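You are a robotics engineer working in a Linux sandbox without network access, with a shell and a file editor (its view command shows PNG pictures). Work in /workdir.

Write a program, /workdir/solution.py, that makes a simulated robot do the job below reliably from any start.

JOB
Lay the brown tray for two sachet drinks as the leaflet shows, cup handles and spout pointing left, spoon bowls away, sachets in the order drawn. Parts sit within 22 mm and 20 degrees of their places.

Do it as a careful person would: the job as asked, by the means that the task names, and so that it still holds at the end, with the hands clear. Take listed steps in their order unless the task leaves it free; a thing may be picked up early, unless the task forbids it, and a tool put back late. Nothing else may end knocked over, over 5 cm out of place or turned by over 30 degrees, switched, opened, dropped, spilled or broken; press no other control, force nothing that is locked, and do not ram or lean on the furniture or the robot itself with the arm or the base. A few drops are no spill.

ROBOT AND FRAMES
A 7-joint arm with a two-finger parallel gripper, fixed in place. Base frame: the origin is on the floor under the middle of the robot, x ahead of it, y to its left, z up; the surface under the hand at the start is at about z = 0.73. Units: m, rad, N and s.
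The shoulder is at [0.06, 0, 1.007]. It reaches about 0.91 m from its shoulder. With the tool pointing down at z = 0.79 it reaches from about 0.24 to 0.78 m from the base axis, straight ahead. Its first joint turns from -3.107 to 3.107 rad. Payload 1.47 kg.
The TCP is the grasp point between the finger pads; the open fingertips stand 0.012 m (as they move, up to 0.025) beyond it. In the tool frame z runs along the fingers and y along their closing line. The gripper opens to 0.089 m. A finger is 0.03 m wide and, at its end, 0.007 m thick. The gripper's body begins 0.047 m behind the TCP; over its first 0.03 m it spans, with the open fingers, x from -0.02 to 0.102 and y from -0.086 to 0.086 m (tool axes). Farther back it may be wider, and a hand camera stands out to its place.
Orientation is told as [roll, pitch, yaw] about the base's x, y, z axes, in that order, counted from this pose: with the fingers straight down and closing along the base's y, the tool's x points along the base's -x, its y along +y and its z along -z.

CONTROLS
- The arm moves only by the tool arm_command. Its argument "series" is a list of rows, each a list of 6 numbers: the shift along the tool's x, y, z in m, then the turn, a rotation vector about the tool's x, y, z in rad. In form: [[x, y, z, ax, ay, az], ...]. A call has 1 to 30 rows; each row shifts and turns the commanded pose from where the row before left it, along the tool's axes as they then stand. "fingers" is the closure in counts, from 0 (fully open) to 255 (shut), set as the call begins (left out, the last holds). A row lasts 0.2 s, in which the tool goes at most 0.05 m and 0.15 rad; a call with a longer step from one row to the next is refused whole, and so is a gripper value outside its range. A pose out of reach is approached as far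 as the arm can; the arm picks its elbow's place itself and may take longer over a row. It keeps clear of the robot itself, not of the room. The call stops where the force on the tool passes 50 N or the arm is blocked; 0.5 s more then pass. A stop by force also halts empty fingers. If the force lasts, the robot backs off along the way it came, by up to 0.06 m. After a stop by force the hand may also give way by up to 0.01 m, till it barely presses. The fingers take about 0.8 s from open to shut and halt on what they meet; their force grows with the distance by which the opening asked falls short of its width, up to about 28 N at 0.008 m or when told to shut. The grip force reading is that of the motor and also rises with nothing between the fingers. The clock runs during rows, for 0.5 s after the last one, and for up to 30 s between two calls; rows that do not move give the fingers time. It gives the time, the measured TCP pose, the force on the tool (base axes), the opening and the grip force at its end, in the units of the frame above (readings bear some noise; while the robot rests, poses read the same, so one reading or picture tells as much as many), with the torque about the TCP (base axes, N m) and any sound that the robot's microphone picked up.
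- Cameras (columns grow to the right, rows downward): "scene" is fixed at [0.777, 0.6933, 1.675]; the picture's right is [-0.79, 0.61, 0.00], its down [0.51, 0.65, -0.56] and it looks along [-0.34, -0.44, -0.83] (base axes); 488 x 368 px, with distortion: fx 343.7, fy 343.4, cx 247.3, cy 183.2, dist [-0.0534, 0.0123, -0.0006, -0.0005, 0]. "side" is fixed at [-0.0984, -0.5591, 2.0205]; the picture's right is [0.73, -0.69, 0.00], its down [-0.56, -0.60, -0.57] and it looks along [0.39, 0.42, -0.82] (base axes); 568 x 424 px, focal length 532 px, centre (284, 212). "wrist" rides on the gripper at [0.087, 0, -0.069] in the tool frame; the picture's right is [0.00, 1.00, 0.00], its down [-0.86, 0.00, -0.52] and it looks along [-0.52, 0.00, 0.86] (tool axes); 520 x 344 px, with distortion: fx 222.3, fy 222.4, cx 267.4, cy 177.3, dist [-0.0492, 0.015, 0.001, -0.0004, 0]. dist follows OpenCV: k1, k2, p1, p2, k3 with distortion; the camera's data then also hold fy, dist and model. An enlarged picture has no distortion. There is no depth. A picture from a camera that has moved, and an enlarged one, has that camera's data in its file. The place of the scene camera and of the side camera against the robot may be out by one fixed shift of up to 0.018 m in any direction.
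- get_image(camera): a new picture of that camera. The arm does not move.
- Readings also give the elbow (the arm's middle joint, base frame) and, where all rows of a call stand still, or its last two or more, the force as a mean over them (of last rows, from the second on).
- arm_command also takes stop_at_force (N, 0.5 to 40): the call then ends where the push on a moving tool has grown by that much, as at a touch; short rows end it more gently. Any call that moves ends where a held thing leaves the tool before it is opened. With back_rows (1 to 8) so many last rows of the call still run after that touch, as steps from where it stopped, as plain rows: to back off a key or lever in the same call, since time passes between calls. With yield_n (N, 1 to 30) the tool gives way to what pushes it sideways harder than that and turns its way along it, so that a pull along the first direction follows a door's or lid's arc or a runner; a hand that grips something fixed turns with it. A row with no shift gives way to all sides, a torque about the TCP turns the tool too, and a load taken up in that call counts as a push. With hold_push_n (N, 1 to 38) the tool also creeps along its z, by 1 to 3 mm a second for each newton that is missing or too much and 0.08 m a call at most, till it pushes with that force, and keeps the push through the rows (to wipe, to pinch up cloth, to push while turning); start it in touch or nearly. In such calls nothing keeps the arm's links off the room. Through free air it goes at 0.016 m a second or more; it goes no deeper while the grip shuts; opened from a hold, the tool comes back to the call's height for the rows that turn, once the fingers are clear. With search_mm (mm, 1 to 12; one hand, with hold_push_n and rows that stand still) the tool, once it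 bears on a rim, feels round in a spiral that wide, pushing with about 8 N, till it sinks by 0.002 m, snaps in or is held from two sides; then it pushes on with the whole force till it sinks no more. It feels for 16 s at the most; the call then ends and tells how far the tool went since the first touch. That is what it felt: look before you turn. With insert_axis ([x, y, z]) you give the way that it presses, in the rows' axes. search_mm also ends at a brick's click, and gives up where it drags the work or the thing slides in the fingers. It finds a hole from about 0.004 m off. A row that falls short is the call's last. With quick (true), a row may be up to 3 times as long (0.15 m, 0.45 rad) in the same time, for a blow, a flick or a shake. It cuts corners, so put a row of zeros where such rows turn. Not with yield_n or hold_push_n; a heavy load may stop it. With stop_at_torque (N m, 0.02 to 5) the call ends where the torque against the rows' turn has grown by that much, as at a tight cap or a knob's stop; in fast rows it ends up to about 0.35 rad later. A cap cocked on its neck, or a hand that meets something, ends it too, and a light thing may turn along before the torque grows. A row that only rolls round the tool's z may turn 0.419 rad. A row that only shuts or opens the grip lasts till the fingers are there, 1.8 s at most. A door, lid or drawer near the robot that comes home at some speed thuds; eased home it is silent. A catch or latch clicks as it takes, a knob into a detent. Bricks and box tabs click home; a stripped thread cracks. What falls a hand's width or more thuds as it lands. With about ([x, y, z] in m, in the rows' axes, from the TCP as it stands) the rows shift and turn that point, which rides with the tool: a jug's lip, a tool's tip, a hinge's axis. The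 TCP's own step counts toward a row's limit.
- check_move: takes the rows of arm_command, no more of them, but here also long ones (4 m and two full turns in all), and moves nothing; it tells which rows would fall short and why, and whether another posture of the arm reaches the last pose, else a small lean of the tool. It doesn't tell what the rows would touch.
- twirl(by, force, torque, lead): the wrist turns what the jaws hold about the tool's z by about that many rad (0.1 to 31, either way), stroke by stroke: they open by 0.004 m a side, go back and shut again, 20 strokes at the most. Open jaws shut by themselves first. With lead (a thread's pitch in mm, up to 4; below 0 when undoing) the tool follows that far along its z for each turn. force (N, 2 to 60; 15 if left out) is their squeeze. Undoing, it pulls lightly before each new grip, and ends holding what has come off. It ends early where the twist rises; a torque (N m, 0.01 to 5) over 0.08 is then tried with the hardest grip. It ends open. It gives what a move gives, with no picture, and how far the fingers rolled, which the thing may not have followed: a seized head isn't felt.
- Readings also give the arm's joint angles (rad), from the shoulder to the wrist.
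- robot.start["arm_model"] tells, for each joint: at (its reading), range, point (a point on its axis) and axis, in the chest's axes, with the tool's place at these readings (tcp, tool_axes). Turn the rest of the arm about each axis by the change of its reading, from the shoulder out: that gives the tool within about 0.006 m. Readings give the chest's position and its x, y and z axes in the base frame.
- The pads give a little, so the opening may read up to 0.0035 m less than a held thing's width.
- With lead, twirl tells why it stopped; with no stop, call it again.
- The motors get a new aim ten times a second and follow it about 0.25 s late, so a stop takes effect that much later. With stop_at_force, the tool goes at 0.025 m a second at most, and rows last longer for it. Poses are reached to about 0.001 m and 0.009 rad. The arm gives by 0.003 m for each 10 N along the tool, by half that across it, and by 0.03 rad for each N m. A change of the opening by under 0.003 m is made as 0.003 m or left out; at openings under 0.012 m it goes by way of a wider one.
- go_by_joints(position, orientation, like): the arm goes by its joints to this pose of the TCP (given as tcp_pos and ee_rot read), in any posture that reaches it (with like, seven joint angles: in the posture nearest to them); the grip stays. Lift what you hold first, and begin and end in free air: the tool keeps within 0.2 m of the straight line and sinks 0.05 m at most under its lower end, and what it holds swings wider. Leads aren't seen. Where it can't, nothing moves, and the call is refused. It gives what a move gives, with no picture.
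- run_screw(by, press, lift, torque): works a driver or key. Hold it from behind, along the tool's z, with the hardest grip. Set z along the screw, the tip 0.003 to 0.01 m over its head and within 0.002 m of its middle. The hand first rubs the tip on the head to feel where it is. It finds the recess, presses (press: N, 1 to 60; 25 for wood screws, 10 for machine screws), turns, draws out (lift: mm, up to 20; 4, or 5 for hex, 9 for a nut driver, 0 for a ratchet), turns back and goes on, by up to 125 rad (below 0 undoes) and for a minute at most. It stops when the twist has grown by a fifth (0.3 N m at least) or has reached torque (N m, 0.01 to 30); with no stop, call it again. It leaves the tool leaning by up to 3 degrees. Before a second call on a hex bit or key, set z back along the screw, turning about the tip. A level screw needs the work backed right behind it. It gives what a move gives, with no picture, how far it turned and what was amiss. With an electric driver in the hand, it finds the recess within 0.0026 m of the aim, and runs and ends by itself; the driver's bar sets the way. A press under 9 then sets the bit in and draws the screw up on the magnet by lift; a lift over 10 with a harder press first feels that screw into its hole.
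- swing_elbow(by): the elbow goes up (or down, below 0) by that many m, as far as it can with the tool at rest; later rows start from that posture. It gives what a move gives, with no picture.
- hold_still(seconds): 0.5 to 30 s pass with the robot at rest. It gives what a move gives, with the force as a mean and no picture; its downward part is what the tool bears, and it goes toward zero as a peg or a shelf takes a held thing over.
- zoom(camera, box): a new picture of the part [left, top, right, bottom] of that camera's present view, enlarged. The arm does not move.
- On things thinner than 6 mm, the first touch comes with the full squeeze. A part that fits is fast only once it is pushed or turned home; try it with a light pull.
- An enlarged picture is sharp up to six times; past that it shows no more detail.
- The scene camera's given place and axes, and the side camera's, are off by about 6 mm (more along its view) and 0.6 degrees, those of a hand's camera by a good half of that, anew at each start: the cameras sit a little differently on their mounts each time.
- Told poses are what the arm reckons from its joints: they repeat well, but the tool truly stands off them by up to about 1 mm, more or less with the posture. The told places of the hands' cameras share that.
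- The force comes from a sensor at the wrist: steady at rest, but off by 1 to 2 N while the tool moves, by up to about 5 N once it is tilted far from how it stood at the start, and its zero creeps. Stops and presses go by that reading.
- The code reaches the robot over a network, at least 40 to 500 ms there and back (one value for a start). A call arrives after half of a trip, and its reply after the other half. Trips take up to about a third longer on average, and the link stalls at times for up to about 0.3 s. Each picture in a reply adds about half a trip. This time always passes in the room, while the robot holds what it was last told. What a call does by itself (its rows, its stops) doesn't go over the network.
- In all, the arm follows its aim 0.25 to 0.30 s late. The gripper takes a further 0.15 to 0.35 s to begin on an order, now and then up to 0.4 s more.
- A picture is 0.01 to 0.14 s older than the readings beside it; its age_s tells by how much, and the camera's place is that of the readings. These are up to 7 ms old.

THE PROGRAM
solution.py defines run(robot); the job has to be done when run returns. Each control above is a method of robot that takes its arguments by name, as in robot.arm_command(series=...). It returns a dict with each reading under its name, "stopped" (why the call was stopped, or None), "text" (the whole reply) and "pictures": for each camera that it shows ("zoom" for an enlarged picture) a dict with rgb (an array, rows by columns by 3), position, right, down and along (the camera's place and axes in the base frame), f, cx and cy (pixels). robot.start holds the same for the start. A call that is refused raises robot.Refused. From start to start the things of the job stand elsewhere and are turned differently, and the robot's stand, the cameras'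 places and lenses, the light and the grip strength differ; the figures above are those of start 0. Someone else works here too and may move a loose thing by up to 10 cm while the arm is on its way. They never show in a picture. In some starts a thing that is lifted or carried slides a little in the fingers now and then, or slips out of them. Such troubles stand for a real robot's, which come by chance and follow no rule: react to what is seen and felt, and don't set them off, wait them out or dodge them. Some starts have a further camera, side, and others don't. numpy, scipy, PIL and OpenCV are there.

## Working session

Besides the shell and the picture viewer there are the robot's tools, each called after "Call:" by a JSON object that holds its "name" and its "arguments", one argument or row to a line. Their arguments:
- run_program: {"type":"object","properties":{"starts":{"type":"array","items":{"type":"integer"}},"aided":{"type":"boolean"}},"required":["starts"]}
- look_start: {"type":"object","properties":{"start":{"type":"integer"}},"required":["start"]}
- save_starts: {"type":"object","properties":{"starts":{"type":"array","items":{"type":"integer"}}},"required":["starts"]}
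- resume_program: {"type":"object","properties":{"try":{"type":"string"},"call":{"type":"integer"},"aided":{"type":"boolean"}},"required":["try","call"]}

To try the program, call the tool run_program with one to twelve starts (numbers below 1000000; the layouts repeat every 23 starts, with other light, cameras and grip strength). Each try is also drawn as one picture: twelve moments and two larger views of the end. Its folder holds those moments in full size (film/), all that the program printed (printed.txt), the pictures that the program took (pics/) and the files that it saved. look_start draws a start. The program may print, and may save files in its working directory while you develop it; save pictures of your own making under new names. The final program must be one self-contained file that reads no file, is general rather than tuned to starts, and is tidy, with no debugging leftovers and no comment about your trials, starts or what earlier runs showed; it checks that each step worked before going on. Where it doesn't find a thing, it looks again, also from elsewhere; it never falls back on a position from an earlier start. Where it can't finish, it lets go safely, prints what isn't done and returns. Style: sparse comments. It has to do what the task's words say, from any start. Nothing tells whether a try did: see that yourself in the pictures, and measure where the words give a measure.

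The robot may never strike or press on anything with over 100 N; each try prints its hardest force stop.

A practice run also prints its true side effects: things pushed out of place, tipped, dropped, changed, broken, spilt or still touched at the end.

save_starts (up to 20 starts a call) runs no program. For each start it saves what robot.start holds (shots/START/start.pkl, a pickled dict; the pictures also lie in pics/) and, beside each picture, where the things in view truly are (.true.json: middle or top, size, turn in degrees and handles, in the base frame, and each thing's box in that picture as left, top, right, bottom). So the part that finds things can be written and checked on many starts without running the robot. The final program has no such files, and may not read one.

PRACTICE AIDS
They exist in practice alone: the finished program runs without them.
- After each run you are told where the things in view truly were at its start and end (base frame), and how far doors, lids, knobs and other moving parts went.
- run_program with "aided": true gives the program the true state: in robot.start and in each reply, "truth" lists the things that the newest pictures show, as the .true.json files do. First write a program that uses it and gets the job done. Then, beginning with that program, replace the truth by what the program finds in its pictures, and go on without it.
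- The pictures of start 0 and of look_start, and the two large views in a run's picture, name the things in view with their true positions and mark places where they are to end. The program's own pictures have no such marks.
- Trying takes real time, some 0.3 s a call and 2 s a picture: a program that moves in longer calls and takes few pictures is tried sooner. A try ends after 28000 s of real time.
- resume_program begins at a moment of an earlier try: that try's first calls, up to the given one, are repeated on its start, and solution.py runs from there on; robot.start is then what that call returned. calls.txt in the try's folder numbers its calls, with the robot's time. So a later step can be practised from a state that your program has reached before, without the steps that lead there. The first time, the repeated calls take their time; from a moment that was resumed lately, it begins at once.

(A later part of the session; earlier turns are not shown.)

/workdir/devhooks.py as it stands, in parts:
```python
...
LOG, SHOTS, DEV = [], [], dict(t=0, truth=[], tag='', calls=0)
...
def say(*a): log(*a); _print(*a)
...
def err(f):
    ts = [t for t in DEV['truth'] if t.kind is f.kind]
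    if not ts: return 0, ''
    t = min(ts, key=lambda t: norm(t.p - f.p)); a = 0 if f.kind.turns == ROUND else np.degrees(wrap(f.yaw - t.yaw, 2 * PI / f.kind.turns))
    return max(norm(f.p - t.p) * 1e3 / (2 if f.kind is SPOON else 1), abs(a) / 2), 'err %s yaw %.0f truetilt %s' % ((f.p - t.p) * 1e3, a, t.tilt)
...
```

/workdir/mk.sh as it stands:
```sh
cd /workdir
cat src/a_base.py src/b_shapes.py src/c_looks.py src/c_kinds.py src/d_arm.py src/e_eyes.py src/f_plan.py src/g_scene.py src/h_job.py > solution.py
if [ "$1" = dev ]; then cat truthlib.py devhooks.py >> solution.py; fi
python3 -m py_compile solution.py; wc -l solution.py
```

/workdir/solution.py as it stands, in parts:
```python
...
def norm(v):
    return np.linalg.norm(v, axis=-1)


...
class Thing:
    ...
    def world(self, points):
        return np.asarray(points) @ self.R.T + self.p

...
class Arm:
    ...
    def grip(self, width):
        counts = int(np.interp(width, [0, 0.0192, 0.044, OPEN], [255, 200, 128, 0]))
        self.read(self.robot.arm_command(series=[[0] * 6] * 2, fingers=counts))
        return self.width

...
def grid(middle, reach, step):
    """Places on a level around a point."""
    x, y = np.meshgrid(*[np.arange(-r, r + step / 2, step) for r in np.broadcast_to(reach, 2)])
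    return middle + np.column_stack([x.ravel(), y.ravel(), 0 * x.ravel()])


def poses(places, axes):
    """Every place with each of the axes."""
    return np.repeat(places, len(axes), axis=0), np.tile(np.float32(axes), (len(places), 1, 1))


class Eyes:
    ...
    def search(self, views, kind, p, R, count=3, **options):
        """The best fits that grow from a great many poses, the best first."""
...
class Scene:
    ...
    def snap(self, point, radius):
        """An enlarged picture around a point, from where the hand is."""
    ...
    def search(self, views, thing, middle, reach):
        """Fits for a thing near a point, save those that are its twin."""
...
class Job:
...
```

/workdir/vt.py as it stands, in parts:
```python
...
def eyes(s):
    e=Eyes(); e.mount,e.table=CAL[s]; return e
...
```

Call:
{"name": "run_program", "arguments": {
  "starts": [823,824,825,826,827,828,829,830,831,832,833,834]
}}

```text
start 823: the program ran to its end; ended at 931 s after 541 calls; force stops 0; side effects: none; picture: runs/068_start823/film.png
truly, at the start (base frame, m): serving tray middle [0.47, 0.09, 0.74], turned -90.0 degrees; saucer middle [0.379, 0.413, 0.739], turned -91.0 degrees; cup middle [0.557, 0.395, 0.76], turned -22.0 degrees; spoon middle [0.536, 0.55, 0.809], turned -150.0 degrees; saucer middle [0.349, -0.247, 0.739], turned -83.0 degrees; cup middle [0.529, -0.214, 0.76], turned 25.0 degrees; spoon middle [0.536, 0.571, 0.809], turned 147.0 degrees; sachet rack middle [0.519, -0.35, 0.746], turned -12.0 degrees; orange sachet middle [0.696, -0.225, 0.775], turned -90.0 degrees; lemon sachet middle [0.632, -0.225, 0.775], turned -90.0 degrees; berry sachet middle [0.664, -0.225, 0.775], turned -90.0 degrees; hot water pot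 middle [0.738, 0.464, 0.776], turned -160.0 degrees; pot lid middle [0.345, 0.57, 0.744], turned -93.0 degrees; sugar bowl middle [0.658, -0.346, 0.757], turned -78.0 degrees; sugar lid middle [0.375, -0.389, 0.743], turned -157.0 degrees
truly, at the end (base frame, m): serving tray middle [0.47, 0.09, 0.74], turned -90.0 degrees; saucer middle [0.406, 0.23, 0.744], turned 105.0 degrees; cup middle [0.41, 0.246, 0.77], turned 90.0 degrees; spoon middle [0.427, -0.083, 0.742], turned -2.0 degrees; saucer middle [0.407, 0.022, 0.744], turned -52.0 degrees; cup middle [0.408, 0.032, 0.77], turned 90.0 degrees; spoon middle [0.425, 0.121, 0.742], turned 6.0 degrees; sachet rack middle [0.545, 0.241, 0.751], turned 1.0 degrees; orange sachet middle [0.545, 0.271, 0.78], turned 1.0 degrees; lemon sachet middle [0.546, 0.239, 0.78], turned 1.0 degrees; berry sachet middle [0.546, 0.207, 0.78], turned 1.0 degrees; hot water pot middle [0.556, 0.047, 0.781], turned -89.0 degrees; pot lid middle [0.555, 0.051, 0.834], turned -152.0 degrees; sugar bowl middle [0.564, -0.077, 0.762], turned -63.0 degrees; sugar lid middle [0.563, -0.077, 0.797], turned -65.0 degrees; leaflet middle [0.736, 0.09, 0.863], turned -88.0 degrees
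truly, parts that move: light switch rocker turns from -7 (shut) to 7 (open) degrees: 7 at the start, 7 to 7 on the way, 7 at the end
sugar lid: it slipped in the fingers
The tray is laid.

start 824: the program ran to its end; ended at 1010 s after 567 calls; force stops 0; side effects: none; picture: runs/068_start824/film.png
truly, at the start (base frame, m): serving tray middle [0.42, -0.16, 0.74], turned -90.0 degrees; saucer middle [0.305, 0.325, 0.739], turned 179.0 degrees; cup middle [0.479, 0.144, 0.76], turned -25.0 degrees; spoon middle [0.467, 0.264, 0.809], turned -157.0 degrees; saucer middle [0.277, -0.511, 0.739], turned -22.0 degrees; cup middle [0.479, -0.464, 0.76], turned 25.0 degrees; spoon middle [0.469, 0.285, 0.809], turned 140.0 degrees; sachet rack middle [0.465, -0.603, 0.746], turned -86.0 degrees; orange sachet middle [0.646, -0.475, 0.775], turned -90.0 degrees; lemon sachet middle [0.582, -0.475, 0.775], turned -90.0 degrees; berry sachet middle [0.614, -0.475, 0.775], turned -90.0 degrees; hot water pot middle [0.672, 0.234, 0.776], turned 138.0 degrees; pot lid middle [0.556, 0.402, 0.743], turned -84.0 degrees; sugar bowl middle [0.639, -0.557, 0.757], turned -88.0 degrees; sugar lid middle [0.294, -0.666, 0.743], turned -86.0 degrees; leaflet middle [0.746, -0.134, 0.863], turned -98.0 degrees
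truly, at the end (base frame, m): serving tray middle [0.42, -0.16, 0.74], turned -90.0 degrees; saucer middle [0.363, -0.022, 0.744], turned 133.0 degrees; cup middle [0.367, -0.006, 0.77], turned 89.0 degrees; spoon middle [0.38, -0.33, 0.742], turned 0.0 degrees; saucer middle [0.36, -0.23, 0.744], turned 99.0 degrees; cup middle [0.36, -0.221, 0.77], turned 89.0 degrees; spoon middle [0.375, -0.12, 0.742], turned 0.0 degrees; sachet rack middle [0.511, -0.017, 0.751], turned -2.0 degrees; orange sachet middle [0.512, 0.015, 0.78], turned 179.0 degrees; lemon sachet middle [0.511, -0.017, 0.78], turned -2.0 degrees; berry sachet middle [0.51, -0.049, 0.78], turned -2.0 degrees; hot water pot middle [0.512, -0.21, 0.781], turned -91.0 degrees; pot lid middle [0.512, -0.206, 0.834], turned -84.0 degrees; sugar bowl middle [0.516, -0.331, 0.762], turned -57.0 degrees; sugar lid middle [0.517, -0.33, 0.797], turned -41.0 degrees; leaflet middle [0.746, -0.134, 0.863], turned -98.0 degrees
truly, parts that move: light switch rocker turns from -7 (shut) to 7 (open) degrees: 7 at the start, 7 to 7 on the way, 7 at the end
pot: it has been moved
pot: it has been moved
pot lid: it has been moved
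The tray is laid.

start 825: the program ran to its end; ended at 972 s after 524 calls; force stops 0; side effects: none; picture: runs/068_start825/film.png
truly, at the start (base frame, m): serving tray middle [0.42, 0.04, 0.74], turned -90.0 degrees; saucer middle [0.302, 0.365, 0.739], turned -86.0 degrees; cup middle [0.487, 0.35, 0.76], turned -21.0 degrees; spoon middle [0.487, 0.493, 0.809], turned -168.0 degrees; saucer middle [0.281, -0.329, 0.739], turned -170.0 degrees; cup middle [0.453, -0.266, 0.76], turned 12.0 degrees; spoon middle [0.492, 0.513, 0.809], turned 130.0 degrees; sachet rack middle [0.531, -0.426, 0.746], turned -111.0 degrees; orange sachet middle [0.646, -0.275, 0.775], turned -90.0 degrees; lemon sachet middle [0.582, -0.275, 0.775], turned -90.0 degrees; berry sachet middle [0.614, -0.275, 0.775], turned -90.0 degrees; hot water pot middle [0.665, 0.379, 0.776], turned -66.0 degrees; pot lid middle [0.345, 0.514, 0.744], turned -76.0 degrees; sugar bowl middle [0.65, -0.429, 0.757], turned -173.0 degrees; sugar lid middle [0.366, -0.48, 0.743], turned 59.0 degrees
truly, at the end (base frame, m): serving tray middle [0.42, 0.04, 0.74], turned -90.0 degrees; saucer middle [0.359, 0.174, 0.744], turned 168.0 degrees; cup middle [0.364, 0.188, 0.77], turned 89.0 degrees; spoon middle [0.378, -0.137, 0.742], turned 0.0 degrees; saucer middle [0.362, -0.032, 0.744], turned -169.0 degrees; cup middle [0.363, -0.024, 0.77], turned 88.0 degrees; spoon middle [0.376, 0.073, 0.742], turned 1.0 degrees; sachet rack middle [0.496, 0.18, 0.751], turned -1.0 degrees; orange sachet middle [0.497, 0.211, 0.78], turned -1.0 degrees; lemon sachet middle [0.496, 0.18, 0.78], turned 0.0 degrees; berry sachet middle [0.495, 0.149, 0.78], turned 0.0 degrees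; hot water pot middle [0.51, -0.009, 0.781], turned -90.0 degrees; pot lid middle [0.511, -0.006, 0.834], turned -135.0 degrees; sugar bowl middle [0.514, -0.133, 0.762], turned -158.0 degrees; sugar lid middle [0.513, -0.133, 0.797], turned 106.0 degrees; spoon pot middle [0.503, 0.5, 0.78], turned -102.0 degrees
The tray is laid.

start 826: the program ran to its end; ended at 987 s after 523 calls; force stops 0; side effects: none; picture: runs/068_start826/film.png
truly, at the start (base frame, m): serving tray middle [0.47, -0.06, 0.74], turned -90.0 degrees; saucer middle [0.359, 0.271, 0.739], turned -94.0 degrees; cup middle [0.568, 0.248, 0.76], turned -21.0 degrees; spoon middle [0.529, 0.39, 0.809], turned -159.0 degrees; saucer middle [0.362, -0.444, 0.739], turned -93.0 degrees; cup middle [0.529, -0.364, 0.76], turned 25.0 degrees; spoon middle [0.532, 0.411, 0.809], turned 139.0 degrees; sachet rack middle [0.493, -0.581, 0.746], turned 88.0 degrees; orange sachet middle [0.696, -0.375, 0.775], turned -90.0 degrees; lemon sachet middle [0.632, -0.375, 0.775], turned -90.0 degrees; berry sachet middle [0.664, -0.375, 0.775], turned -90.0 degrees; hot water pot middle [0.783, 0.29, 0.776], turned -71.0 degrees; pot lid middle [0.392, 0.45, 0.743], turned -150.0 degrees; sugar bowl middle [0.578, -0.492, 0.757], turned 87.0 degrees; sugar lid middle [0.33, -0.581, 0.743], turned -112.0 degrees; spoon pot middle [0.544, 0.399, 0.78], turned -93.0 degrees
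truly, at the end (base frame, m): serving tray middle [0.47, -0.06, 0.74], turned -90.0 degrees; saucer middle [0.408, 0.076, 0.744], turned 177.0 degrees; cup middle [0.411, 0.091, 0.77], turned 88.0 degrees; spoon middle [0.428, -0.235, 0.742], turned 0.0 degrees; saucer middle [0.411, -0.13, 0.744], turned 10.0 degrees; cup middle [0.413, -0.121, 0.77], turned 90.0 degrees; spoon middle [0.425, -0.027, 0.742], turned 1.0 degrees; sachet rack middle [0.549, 0.086, 0.751], turned 180.0 degrees; orange sachet middle [0.55, 0.116, 0.78], turned 0.0 degrees; lemon sachet middle [0.549, 0.086, 0.78], turned 0.0 degrees; berry sachet middle [0.549, 0.055, 0.78], turned 1.0 degrees; hot water pot middle [0.56, -0.108, 0.781], turned -89.0 degrees; pot lid middle [0.56, -0.102, 0.834], turned 134.0 degrees; sugar bowl middle [0.567, -0.231, 0.762], turned 101.0 degrees; sugar lid middle [0.566, -0.231, 0.797], turned -82.0 degrees; spoon pot middle [0.544, 0.4, 0.78], turned -92.0 degrees
truly, parts that move: light switch rocker turns from -7 (shut) to 7 (open) degrees: 7 at the start, 7 to 7 on the way, 7 at the end
The tray is laid.

start 827: the program ran to its end; ended at 953 s after 537 calls; force stops 0; side effects: none; picture: runs/068_start827/film.png
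truly, at the start (base frame, m): serving tray middle [0.42, -0.01, 0.74], turned -90.0 degrees; saucer middle [0.289, 0.337, 0.739], turned -70.0 degrees; cup middle [0.516, 0.301, 0.76], turned -34.0 degrees; spoon middle [0.466, 0.453, 0.809], turned -139.0 degrees; saucer middle [0.292, -0.332, 0.739], turned 176.0 degrees; cup middle [0.479, -0.314, 0.76], turned 25.0 degrees; spoon middle [0.462, 0.474, 0.809], turned 159.0 degrees; sachet rack middle [0.407, -0.487, 0.746], turned -76.0 degrees; orange sachet middle [0.646, -0.325, 0.775], turned -90.0 degrees; lemon sachet middle [0.582, -0.325, 0.775], turned -90.0 degrees; berry sachet middle [0.614, -0.325, 0.775], turned -90.0 degrees; hot water pot middle [0.679, 0.286, 0.776], turned -129.0 degrees; pot lid middle [0.303, 0.495, 0.743], turned -78.0 degrees; sugar bowl middle [0.619, -0.425, 0.757], turned -72.0 degrees; sugar lid middle [0.53, -0.475, 0.743], turned -167.0 degrees; leaflet middle [0.73, -0.062, 0.863], turned -91.0 degrees
truly, at the end (base frame, m): serving tray middle [0.42, -0.01, 0.74], turned -90.0 degrees; saucer middle [0.36, 0.125, 0.744], turned -158.0 degrees; cup middle [0.364, 0.141, 0.77], turned 88.0 degrees; spoon middle [0.378, -0.185, 0.742], turned 0.0 degrees; saucer middle [0.362, -0.084, 0.744], turned -123.0 degrees; cup middle [0.364, -0.073, 0.77], turned 89.0 degrees; spoon middle [0.375, 0.025, 0.742], turned 0.0 degrees; sachet rack middle [0.502, 0.134, 0.751], turned 0.0 degrees; orange sachet middle [0.502, 0.166, 0.78], turned -1.0 degrees; lemon sachet middle [0.503, 0.132, 0.78], turned 0.0 degrees; berry sachet middle [0.501, 0.103, 0.78], turned 1.0 degrees; hot water pot middle [0.51, -0.058, 0.781], turned -91.0 degrees; pot lid middle [0.51,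 -0.053, 0.834], turned -138.0 degrees; sugar bowl middle [0.517, -0.181, 0.762], turned -42.0 degrees; sugar lid middle [0.517, -0.18, 0.797], turned -137.0 degrees; spoon pot middle [0.477, 0.467, 0.78], turned -73.0 degrees
pot: it has been moved
The tray is laid.

start 828: the program ran to its end; ended at 907 s after 571 calls; force stops 0; side effects: none; picture: runs/068_start828/film.png
truly, at the start (base frame, m): serving tray middle [0.47, 0.04, 0.74], turned -90.0 degrees; saucer middle [0.362, 0.399, 0.739], turned -95.0 degrees; cup middle [0.543, 0.352, 0.76], turned 5.0 degrees; spoon middle [0.515, 0.509, 0.809], turned -130.0 degrees; saucer middle [0.353, -0.288, 0.739], turned -86.0 degrees; cup middle [0.529, -0.264, 0.76], turned 25.0 degrees; spoon middle [0.507, 0.529, 0.809], turned 167.0 degrees; sachet rack middle [0.506, -0.427, 0.746], turned -169.0 degrees; orange sachet middle [0.696, -0.275, 0.775], turned -90.0 degrees; lemon sachet middle [0.632, -0.275, 0.775], turned -90.0 degrees; berry sachet middle [0.664, -0.275, 0.775], turned -90.0 degrees; hot water pot middle [0.715, 0.337, 0.776], turned 107.0 degrees; pot lid middle [0.737, 0.477, 0.743], turned 37.0 degrees; sugar bowl middle [0.614, -0.462, 0.757], turned 21.0 degrees; sugar lid middle [0.39, -0.449, 0.743], turned 19.0 degrees
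truly, at the end (base frame, m): serving tray middle [0.47, 0.04, 0.74], turned -90.0 degrees; saucer middle [0.411, 0.177, 0.744], turned 158.0 degrees; cup middle [0.416, 0.191, 0.77], turned 87.0 degrees; spoon middle [0.429, -0.137, 0.742], turned 1.0 degrees; saucer middle [0.409, -0.032, 0.744], turned -13.0 degrees; cup middle [0.413, -0.023, 0.77], turned 88.0 degrees; spoon middle [0.428, 0.075, 0.742], turned -1.0 degrees; sachet rack middle [0.553, 0.181, 0.751], turned -2.0 degrees; orange sachet middle [0.554, 0.215, 0.78], turned -2.0 degrees; lemon sachet middle [0.553, 0.183, 0.78], turned -2.0 degrees; berry sachet middle [0.552, 0.15, 0.78], turned -1.0 degrees; hot water pot middle [0.559, -0.009, 0.781], turned -90.0 degrees; pot lid middle [0.56, -0.004, 0.834], turned -23.0 degrees; sugar bowl middle [0.566, -0.133, 0.762], turned 51.0 degrees; sugar lid middle [0.567, -0.132, 0.797], turned 64.0 degrees; spoon pot middle [0.524, 0.525, 0.78], turned -64.0 degrees
truly, parts that move: light switch rocker turns from -7 (shut) to 7 (open) degrees: 7 at the start, 7 to 7 on the way, 7 at the end
right spoon: it slipped in the fingers
right saucer: the fingers met something
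The tray is laid.

start 829: the program ran to its end; ended at 957 s after 525 calls; force stops 0; side effects: none; picture: runs/068_start829/film.png
truly, at the start (base frame, m): serving tray middle [0.432, -0.024, 0.74], turned -88.0 degrees; saucer middle [0.285, 0.407, 0.739], turned 108.0 degrees; cup middle [0.5, 0.303, 0.76], turned 4.0 degrees; spoon middle [0.481, 0.416, 0.809], turned -162.0 degrees; saucer middle [0.298, -0.363, 0.739], turned -92.0 degrees; cup middle [0.483, -0.348, 0.76], turned -6.0 degrees; spoon middle [0.484, 0.437, 0.809], turned 136.0 degrees; sachet rack middle [0.447, -0.507, 0.746], turned 159.0 degrees; orange sachet middle [0.646, -0.325, 0.775], turned -90.0 degrees; lemon sachet middle [0.582, -0.325, 0.775], turned -90.0 degrees; berry sachet middle [0.614, -0.325, 0.775], turned -90.0 degrees; hot water pot middle [0.68, 0.373, 0.776], turned -38.0 degrees; pot lid middle [0.4, 0.558, 0.743], turned -106.0 degrees; sugar bowl middle [0.647, -0.427, 0.757], turned -111.0 degrees; sugar lid middle [0.312, -0.534, 0.743], turned -50.0 degrees; leaflet middle [0.728, -0.049, 0.863], turned -97.0 degrees
truly, at the end (base frame, m): serving tray middle [0.432, -0.023, 0.74], turned -88.0 degrees; saucer middle [0.361, 0.111, 0.744], turned -10.0 degrees; cup middle [0.364, 0.127, 0.77], turned 89.0 degrees; spoon middle [0.396, -0.195, 0.742], turned 0.0 degrees; saucer middle [0.373, -0.093, 0.744], turned 1.0 degrees; cup middle [0.374, -0.083, 0.77], turned 98.0 degrees; spoon middle [0.387, 0.01, 0.742], turned 2.0 degrees; sachet rack middle [0.509, 0.126, 0.751], turned -178.0 degrees; orange sachet middle [0.509, 0.158, 0.78], turned 1.0 degrees; lemon sachet middle [0.509, 0.126, 0.78], turned 2.0 degrees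; berry sachet middle [0.511, 0.092, 0.78], turned 2.0 degrees; hot water pot middle [0.522, -0.066, 0.781], turned -88.0 degrees; pot lid middle [0.522, -0.061, 0.834], turned -180.0 degrees; sugar bowl middle [0.535, -0.189, 0.762], turned -101.0 degrees; sugar lid middle [0.536, -0.188, 0.797], turned -17.0 degrees; spoon pot middle [0.493, 0.425, 0.78], turned -100.0 degrees
truly, parts that move: light switch rocker turns from -7 (shut) to 7 (open) degrees: 7 at the start, 7 to 7 on the way, 7 at the end
The tray is laid.

start 830: the program ran to its end; ended at 845 s after 522 calls; force stops 0; side effects: none; picture: runs/068_start830/film.png
truly, at the start (base frame, m): serving tray middle [0.42, 0.09, 0.74], turned -90.0 degrees; saucer middle [0.301, 0.438, 0.739], turned -87.0 degrees; cup middle [0.507, 0.396, 0.76], turned 2.0 degrees; spoon middle [0.455, 0.515, 0.809], turned -156.0 degrees; saucer middle [0.281, -0.259, 0.739], turned -90.0 degrees; cup middle [0.466, -0.239, 0.76], turned 20.0 degrees; spoon middle [0.457, 0.536, 0.809], turned 142.0 degrees; sachet rack middle [0.441, -0.396, 0.746], turned 147.0 degrees; orange sachet middle [0.646, -0.225, 0.775], turned -90.0 degrees; lemon sachet middle [0.582, -0.225, 0.775], turned -90.0 degrees; berry sachet middle [0.614, -0.225, 0.775], turned -90.0 degrees; hot water pot middle [0.646, 0.482, 0.776], turned -88.0 degrees; pot lid middle [0.401, 0.649, 0.743], turned 45.0 degrees; sugar bowl middle [0.559, -0.397, 0.757], turned -178.0 degrees; sugar lid middle [0.301, -0.396, 0.743], turned -174.0 degrees; spoon pot middle [0.47, 0.525, 0.78], turned -90.0 degrees
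truly, at the end (base frame, m): serving tray middle [0.42, 0.09, 0.74], turned -90.0 degrees; saucer middle [0.36, 0.23, 0.744], turned 154.0 degrees; cup middle [0.364, 0.246, 0.77], turned 87.0 degrees; spoon middle [0.381, -0.081, 0.742], turned -1.0 degrees; saucer middle [0.36, 0.023, 0.744], turned 28.0 degrees; cup middle [0.363, 0.033, 0.77], turned 90.0 degrees; spoon middle [0.375, 0.13, 0.742], turned -1.0 degrees; sachet rack middle [0.503, 0.238, 0.751], turned 180.0 degrees; orange sachet middle [0.503, 0.27, 0.78], turned -1.0 degrees; lemon sachet middle [0.504, 0.236, 0.78], turned 0.0 degrees; berry sachet middle [0.504, 0.205, 0.78], turned 0.0 degrees; hot water pot middle [0.51, 0.045, 0.781], turned -89.0 degrees; pot lid middle [0.51, 0.05, 0.834], turned -14.0 degrees; sugar bowl middle [0.516, -0.076, 0.762], turned -149.0 degrees; sugar lid middle [0.517, -0.075, 0.797], turned -130.0 degrees; leaflet middle [0.716, 0.08, 0.863], turned -99.0 degrees
The tray is laid.

start 831: the program ran to its end; ended at 861 s after 521 calls; force stops 0; side effects: none; picture: runs/068_start831/film.png
truly, at the start (base frame, m): serving tray middle [0.47, -0.01, 0.74], turned -90.0 degrees; saucer middle [0.351, 0.325, 0.739], turned -96.0 degrees; cup middle [0.529, 0.295, 0.76], turned -25.0 degrees; spoon middle [0.537, 0.426, 0.809], turned -178.0 degrees; saucer middle [0.342, -0.399, 0.739], turned 107.0 degrees; cup middle [0.529, -0.314, 0.76], turned 25.0 degrees; spoon middle [0.546, 0.445, 0.809], turned 120.0 degrees; sachet rack middle [0.817, -0.324, 0.746], turned 76.0 degrees; orange sachet middle [0.696, -0.325, 0.775], turned -90.0 degrees; lemon sachet middle [0.632, -0.325, 0.775], turned -90.0 degrees; berry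 sachet middle [0.664, -0.325, 0.775], turned -90.0 degrees; hot water pot middle [0.756, 0.365, 0.776], turned -30.0 degrees; pot lid middle [0.327, 0.491, 0.744], turned -109.0 degrees; sugar bowl middle [0.556, -0.504, 0.757], turned -61.0 degrees; sugar lid middle [0.426, -0.567, 0.743], turned 137.0 degrees; spoon pot middle [0.555, 0.43, 0.78], turned -112.0 degrees
truly, at the end (base frame, m): serving tray middle [0.47, -0.01, 0.74], turned -90.0 degrees; saucer middle [0.406, 0.126, 0.744], turned 157.0 degrees; cup middle [0.408, 0.142, 0.77], turned 91.0 degrees; spoon middle [0.426, -0.185, 0.742], turned -1.0 degrees; saucer middle [0.409, -0.08, 0.744], turned -164.0 degrees; cup middle [0.409, -0.071, 0.77], turned 91.0 degrees; spoon middle [0.425, 0.025, 0.742], turned 1.0 degrees; sachet rack middle [0.549, 0.137, 0.751], turned -179.0 degrees; orange sachet middle [0.548, 0.167, 0.78], turned 1.0 degrees; lemon sachet middle [0.549, 0.138, 0.78], turned 1.0 degrees; berry sachet middle [0.55, 0.106, 0.78], turned 1.0 degrees; hot water pot middle [0.558, -0.057, 0.781], turned -90.0 degrees; pot lid middle [0.558, -0.054, 0.834], turned -169.0 degrees; sugar bowl middle [0.566, -0.182, 0.762], turned -31.0 degrees; sugar lid middle [0.567, -0.181, 0.797], turned -178.0 degrees; spoon pot middle [0.554, 0.429, 0.78], turned -114.0 degrees
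truly, parts that move: light switch rocker turns from -7 (shut) to 7 (open) degrees: 7 at the start, 7 to 7 on the way, 7 at the end
The tray is laid.

start 832: the program ran to its end; ended at 847 s after 537 calls; force stops 0; side effects: none; picture: runs/068_start832/film.png
truly, at the start (base frame, m): serving tray middle [0.455, -0.069, 0.74], turned -88.0 degrees; saucer middle [0.303, 0.314, 0.739], turned -101.0 degrees; cup middle [0.476, 0.242, 0.76], turned -18.0 degrees; spoon middle [0.48, 0.369, 0.809], turned -158.0 degrees; saucer middle [0.291, -0.44, 0.739], turned -101.0 degrees; cup middle [0.451, -0.395, 0.76], turned 77.0 degrees; spoon middle [0.482, 0.39, 0.809], turned 139.0 degrees; sachet rack middle [0.56, -0.532, 0.746], turned -171.0 degrees; orange sachet middle [0.646, -0.375, 0.775], turned -90.0 degrees; lemon sachet middle [0.582, -0.375, 0.775], turned -90.0 degrees; berry sachet middle [0.614, -0.375, 0.775], turned -90.0 degrees; hot water pot middle [0.65, 0.363, 0.776], turned 150.0 degrees; pot lid middle [0.284, 0.511, 0.743], turned 62.0 degrees; sugar bowl middle [0.665, -0.505, 0.757], turned -66.0 degrees; sugar lid middle [0.308, -0.593, 0.743], turned -54.0 degrees; spoon pot middle [0.495, 0.379, 0.78], turned -93.0 degrees
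truly, at the end (base frame, m): serving tray middle [0.455, -0.069, 0.74], turned -88.0 degrees; saucer middle [0.391, 0.069, 0.744], turned -160.0 degrees; cup middle [0.394, 0.086, 0.77], turned 90.0 degrees; spoon middle [0.417, -0.24, 0.742], turned 1.0 degrees; saucer middle [0.395, -0.138, 0.744], turned 5.0 degrees; cup middle [0.393, -0.127, 0.77], turned 93.0 degrees; spoon middle [0.408, -0.032, 0.742], turned 2.0 degrees; sachet rack middle [0.533, 0.082, 0.751], turned -178.0 degrees; orange sachet middle [0.532, 0.115, 0.78], turned 2.0 degrees; lemon sachet middle [0.534, 0.081, 0.78], turned 2.0 degrees; berry sachet middle [0.534, 0.051, 0.78], turned 2.0 degrees; hot water pot middle [0.547, -0.106, 0.781], turned -88.0 degrees; pot lid middle [0.546, -0.101, 0.834], turned -11.0 degrees; sugar bowl middle [0.555, -0.234, 0.762], turned -65.0 degrees; sugar lid middle [0.554, -0.233, 0.797], turned -22.0 degrees; spoon pot middle [0.493, 0.379, 0.78], turned -94.0 degrees
truly, parts that move: light switch rocker turns from -7 (shut) to 7 (open) degrees: 7 at the start, 7 to 7 on the way, 7 at the end
pot: it has been moved
The tray is laid.

start 833: the program ran to its end; ended at 917 s after 540 calls; force stops 0; side effects: none; picture: runs/068_start833/film.png
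truly, at the start (base frame, m): serving tray middle [0.47, -0.06, 0.74], turned -90.0 degrees; saucer middle [0.346, 0.3, 0.739], turned -95.0 degrees; cup middle [0.548, 0.249, 0.76], turned -20.0 degrees; spoon middle [0.507, 0.392, 0.809], turned -161.0 degrees; saucer middle [0.353, -0.399, 0.739], turned -96.0 degrees; cup middle [0.532, -0.372, 0.76], turned 29.0 degrees; spoon middle [0.511, 0.413, 0.809], turned 137.0 degrees; sachet rack middle [0.46, -0.547, 0.746], turned -104.0 degrees; orange sachet middle [0.696, -0.375, 0.775], turned -90.0 degrees; lemon sachet middle [0.632, -0.375, 0.775], turned -90.0 degrees; berry sachet middle [0.664, -0.375, 0.775], turned -90.0 degrees; hot water pot middle [0.714, 0.255, 0.776], turned -7.0 degrees; pot lid middle [0.642, 0.436, 0.744], turned -63.0 degrees; sugar bowl middle [0.741, -0.486, 0.757], turned -54.0 degrees; sugar lid middle [0.323, -0.573, 0.743], turned -18.0 degrees
truly, at the end (base frame, m): serving tray middle [0.47, -0.06, 0.74], turned -90.0 degrees; saucer middle [0.407, 0.077, 0.744], turned -170.0 degrees; cup middle [0.413, 0.093, 0.77], turned 86.0 degrees; spoon middle [0.43, -0.235, 0.742], turned 0.0 degrees; saucer middle [0.411, -0.13, 0.744], turned -5.0 degrees; cup middle [0.412, -0.12, 0.77], turned 90.0 degrees; spoon middle [0.427, -0.024, 0.742], turned 0.0 degrees; sachet rack middle [0.547, 0.086, 0.751], turned -1.0 degrees; orange sachet middle [0.548, 0.116, 0.78], turned -1.0 degrees; lemon sachet middle [0.548, 0.084, 0.78], turned -1.0 degrees; berry sachet middle [0.547, 0.055, 0.78], turned 0.0 degrees; hot water pot middle [0.56, -0.105, 0.781], turned -89.0 degrees; pot lid middle [0.559, -0.1, 0.834], turned -107.0 degrees; sugar bowl middle [0.567, -0.232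, 0.762], turned -70.0 degrees; sugar lid middle [0.568, -0.232, 0.797], turned 12.0 degrees; spoon pot middle [0.523, 0.401, 0.78], turned -95.0 degrees
truly, parts that move: light switch rocker turns from -7 (shut) to 7 (open) degrees: 7 at the start, 7 to 7 on the way, 7 at the end
pot: it has been moved
The tray is laid.

start 834: the program ran to its end; ended at 1000 s after 523 calls; force stops 0; side effects: none; picture: runs/068_start834/film.png
truly, at the start (base frame, m): serving tray middle [0.42, 0.09, 0.74], turned -90.0 degrees; saucer middle [0.311, 0.425, 0.739], turned -95.0 degrees; cup middle [0.479, 0.395, 0.76], turned -25.0 degrees; spoon middle [0.489, 0.516, 0.809], turned -157.0 degrees; saucer middle [0.304, -0.235, 0.739], turned -99.0 degrees; cup middle [0.479, -0.214, 0.76], turned 25.0 degrees; spoon middle [0.492, 0.537, 0.809], turned 140.0 degrees; sachet rack middle [0.456, -0.369, 0.746], turned 14.0 degrees; orange sachet middle [0.646, -0.225, 0.775], turned -90.0 degrees; lemon sachet middle [0.582, -0.225, 0.775], turned -90.0 degrees; berry sachet middle [0.614, -0.225, 0.775], turned -90.0 degrees; hot water pot middle [0.696, 0.487, 0.776], turned -141.0 degrees; pot lid middle [0.309, 0.569, 0.744], turned -130.0 degrees; sugar bowl middle [0.688, -0.329, 0.757], turned 142.0 degrees; sugar lid middle [0.293, -0.415, 0.743], turned 128.0 degrees; spoon pot middle [0.505, 0.526, 0.78], turned -92.0 degrees
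truly, at the end (base frame, m): serving tray middle [0.42, 0.09, 0.74], turned -90.0 degrees; saucer middle [0.36, 0.235, 0.744], turned 100.0 degrees; cup middle [0.366, 0.251, 0.77], turned 86.0 degrees; spoon middle [0.38, -0.081, 0.742], turned -4.0 degrees; saucer middle [0.36, 0.022, 0.744], turned -54.0 degrees; cup middle [0.364, 0.032, 0.77], turned 88.0 degrees; spoon middle [0.376, 0.128, 0.742], turned 3.0 degrees; sachet rack middle [0.504, 0.237, 0.751], turned -180.0 degrees; orange sachet middle [0.505, 0.268, 0.78], turned -1.0 degrees; lemon sachet middle [0.505, 0.237, 0.78], turned 0.0 degrees; berry sachet middle [0.506, 0.207, 0.78], turned 1.0 degrees; hot water pot middle [0.51, 0.043, 0.781], turned -90.0 degrees; pot lid middle [0.512, 0.048, 0.834], turned 169.0 degrees; sugar bowl middle [0.516, -0.077, 0.762], turned 157.0 degrees; sugar lid middle [0.517, -0.077, 0.797], turned 173.0 degrees; leaflet middle [0.707, 0.124, 0.863], turned -84.0 degrees
truly, parts that move: light switch rocker turns from -7 (shut) to 7 (open) degrees: 7 at the start, 7 to 7 on the way, 7 at the end
The tray is laid.
```

View /workdir/runs/068_start824/film.png

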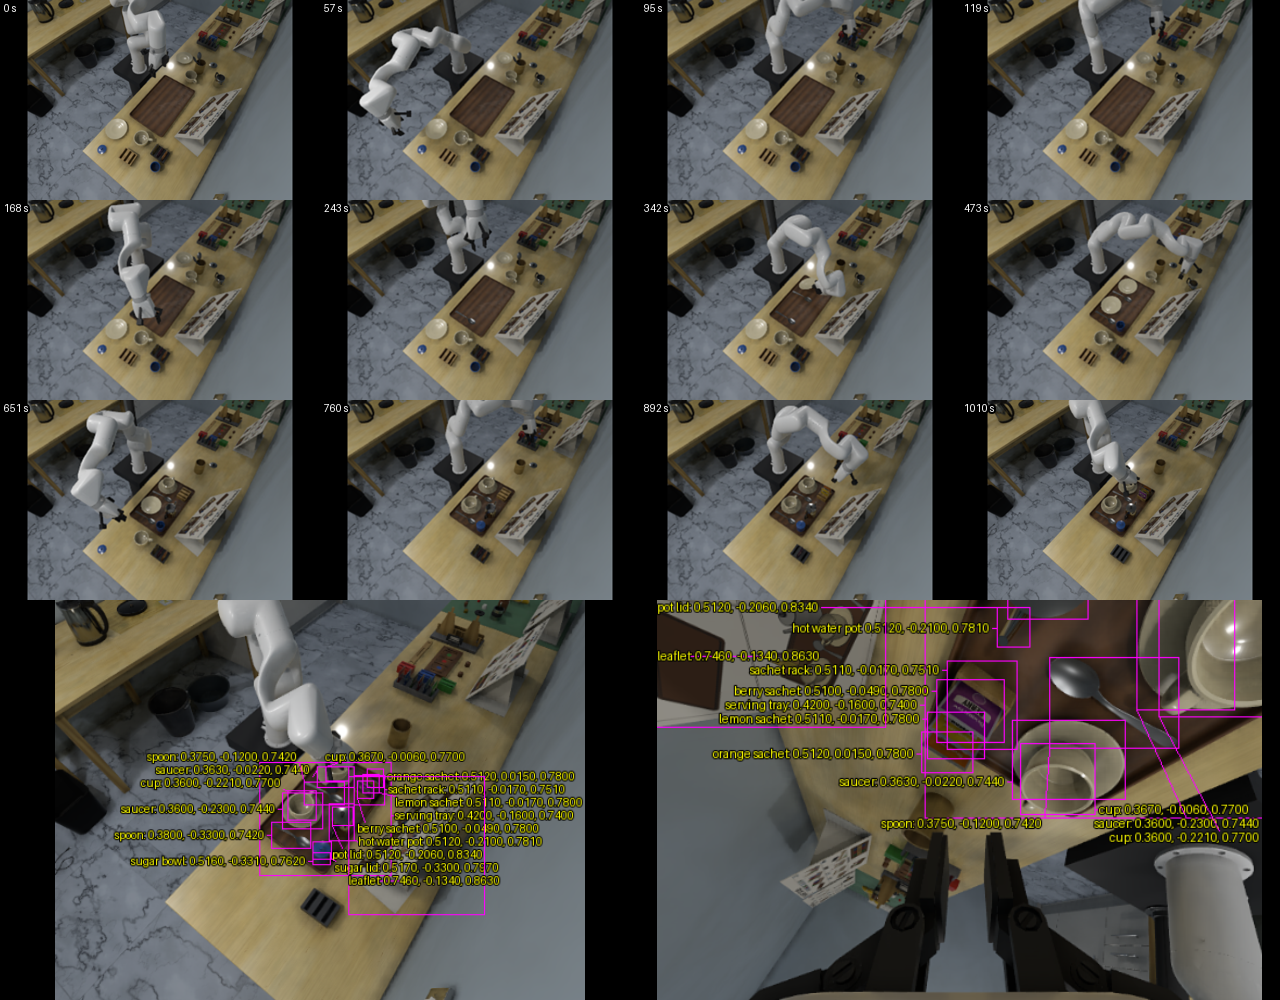

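```bash
cd /workdir; cat devhooks.py; ls runs/068_start827 runs/068_start827/pics | head -30; ls runs/068_start827/pics | wc -l; head -5 runs/068_start827/calls.txt | cut -c1-250
```

```text
import pickle, time
np.set_printoptions(precision=1, suppress=True, linewidth=170)
LOG, SHOTS, DEV = [], [], dict(t=0, truth=[], tag='', calls=0)
def log(*a): LOG.append('%4.0f #%d ' % (DEV['t'], DEV['calls']) + ' '.join(map(str, a)))
def say(*a): log(*a); _print(*a)
_print = print
def print(*a): say(*a)
class Spy:
    def __init__(s, r):
        s.r = r; s.start = dict(r.start); s.Refused = r.Refused
        if 'wrist' not in s.start.get('pictures', {}): s.start['pictures'] = r.get_image(camera='wrist')['pictures']
    def __getattr__(s, name):
        def call(**k):
            try: o = getattr(s.r, name)(**k)
            except s.Refused as e: say('   REFUSED', name, str(e)[:200]); raise
            DEV['t'] = o.get('t', DEV['t']); DEV['calls'] += 1
            if name == 'zoom':
                pic = dict(o['pictures']['zoom']); pic['jpg'] = cv2.imencode('.jpg', pic.pop('rgb')[..., ::-1], [1, 97, cv2.IMWRITE_JPEG_SAMPLING_FACTOR, cv2.IMWRITE_JPEG_SAMPLING_FACTOR_444])[1]
                DEV['truth'] = [x for x in (from_truth(t) for t in o.get('truth', []) if 'centre' in t) if x]
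                a = DEV['job'].arm
                SHOTS.append(dict(tag=DEV['tag'], pic=pic, truth=o.get('truth', []), p=a.p, R=a.R, call=DEV['calls']))
            if o.get('sound'): say('   sound', DEV['tag'], o['sound'])
            if o.get('stopped'): log('      stopped', o['stopped'][:90], 'w %.1f' % (o['width'] * 1e3))
            return o
        return call
def err(f):
    ts = [t for t in DEV['truth'] if t.kind is f.kind]
    if not ts: return 0, ''
    t = min(ts, key=lambda t: norm(t.p - f.p)); a = 0 if f.kind.turns == ROUND else np.degrees(wrap(f.yaw - t.yaw, 2 * PI / f.kind.turns))
    return max(norm(f.p - t.p) * 1e3 / (2 if f.kind is SPOON else 1), abs(a) / 2), 'err %s yaw %.0f truetilt %s' % ((f.p - t.p) * 1e3, a, t.tilt)
_fit = Scene.fit
def fit(self, views, thing, guess):
    t0 = time.process_time(); f = _fit(self, views, thing, guess); e, txt = err(f)
    SHOTS[-1]['fit'] = dict(kind=thing.kind.name, guess=(guess.p, guess.R), fit=(f.p, f.R, f.score), things=[(t.kind.name, t.p, t.R) for t in self.things], me=self.things.index(thing), mount=self.eyes.mount.copy(), table=self.eyes.table)
    (say if f.score < 0.2 or (e > 6 and len(SHOTS) > 8 and not thing.fallen) else log)('  fit[%d]' % (len(SHOTS) - 1), thing.kind.name, '%.2f' % f.score, 'at', f.p * 1e3, 'moved', (f.p - guess.p) * 1e3, 'yaw %.0f tilt %.0f' % (np.degrees(f.yaw), np.degrees(np.arccos(min(1, f.R[2, 2])))), txt, 'cpu %.1f' % (time.process_time() - t0))
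    return f
Scene.fit = fit
_cal = Eyes.calibrate
def cal(self, views, lid):
    ok = _cal(self, views, lid); log('calib', ok, len(views), self.mount * 1e3, err(lid)[1]); return ok
Eyes.calibrate = cal
_sweep = Scene.sweep
def sweep(self, shift=0.0):
    (say if shift else log)('SWEEP', shift, DEV['tag']); return _sweep(self, shift)
Scene.sweep = sweep
_lay = Job.lay
def lay(self, step):
    DEV['tag'] = step.name; log('LAY', step.name); _lay(self, step); g = self.goal(step)
    (log if self.sits(step) else say)('   stop' if step.part.fallen else '   end', step.name, (step.part.p - g.p) * 1e3, 'yaw %.0f tilt %.0f' % (np.degrees(wrap(step.part.yaw - g.yaw)), np.degrees(np.arccos(min(1, step.part.R[2, 2])))), self.sits(step))
Job.lay = lay
_plan = make_plan
def make_plan(arm, part, goal, things, failed):
    DEV.setdefault('plans', []).append(dict(q=arm.q, things=[(t.kind.name, t.p, t.R) for t in things], me=things.index(part), goal=(goal.p, goal.R), call=DEV['calls']))
    t0 = time.process_time(); p = _plan(arm, part, goal, things, failed)
    if not p: log('   no plan', goal.p * 1e3, 'cpu %.1f' % (time.process_time() - t0)); return p
    log('   plan[%d] tilt %.0f open %.0f cost %.1f skew %s h %.2f cpu %.1f' % (len(DEV['plans']) - 1, np.degrees(np.arccos(min(1, -p.R[2, 2]))), p.grip.opening * 1e3, p.grip.cost, p.grip.skew, p.carry[0][0, 2], time.process_time() - t0)); DEV['plan'] = p
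    return p
_grip = Arm.grip
def grip(self, width):
    before = self.width; w = _grip(self, width)
    if width == 0: log('   shut %.1f' % (w * 1e3))
    elif 'plan' in DEV and norm(self.p - DEV['plan'].lower[0][-1]) < 0.04: log('   set', (self.p - DEV['plan'].lower[0][-1]) * 1e3, 'w %.1f' % (before * 1e3))
    return w
Arm.grip = grip
_init = Job.__init__
def init(self, robot): _init(self, robot); DEV['job'] = self
Job.__init__ = init
_run = run
def run(robot):
    t0 = time.time()
    try: _run(Spy(robot))
    finally:
        say('t %.0f calls %d pics %d cpu %.0f real %.0f' % (DEV['t'], DEV['calls'], len(SHOTS), time.process_time(), time.time() - t0))
        open('log.txt', 'w').write('\n'.join(LOG) + '\n'); st = {k: v for k, v in robot.start.items() if k != 'pictures'}
        pickle.dump(dict(shots=SHOTS, plans=DEV.get('plans'), start=st), open('shots.pkl', 'wb'))
runs/068_start827:
calls.txt
film
film.png
pics
printed.txt
solution.py

runs/068_start827/pics:
000_scene.json
000_scene.png
000_side.json
000_side.png
000_wrist.json
000_wrist.png
002_zoom.json
002_zoom.png
005_zoom.json
005_zoom.png
007_zoom.json
007_zoom.png
010_zoom.json
010_zoom.png
012_zoom.json
012_zoom.png
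015_zoom.json
015_zoom.png
017_zoom.json
017_zoom.png
019_zoom.json
378
1 4.9 s go_by_joints
2 5.2 s zoom
3 6.7 s go_by_joints
4 7.0 s zoom
5 8.9 s go_by_joints
```

```bash
cd /workdir; cat > x_still.py <<'EOF'


_ls = Job.list_steps
def ls(self): return [s for s in _ls(self) if s.name == 'pot']
Job.list_steps = ls
def still(self, part):
    view = self.snap(part.world(part.kind.middle), 0.08)
    best = self.eyes.search([view], part.kind, *poses(grid(part.p, 0.036, 0.003), [part.R]))[0]
    SHOTS[-1]['still'] = dict(kind=part.kind.name, p=part.p, R=part.R, mount=self.eyes.mount.copy(), table=self.eyes.table)
    say('  still[%d] %.2f' % (len(SHOTS) - 1, best.score), (best.p - part.p) * 1e3, err(best)[1], 'cost %.2f' % DEV['plan'].grip.cost)
    return best.score > 0.2 and norm(best.p - part.p) < 0.005
Scene.still_there = still
EOF
sh mk.sh dev; cat x_still.py >> solution.py
```

```text
1385 solution.py
```

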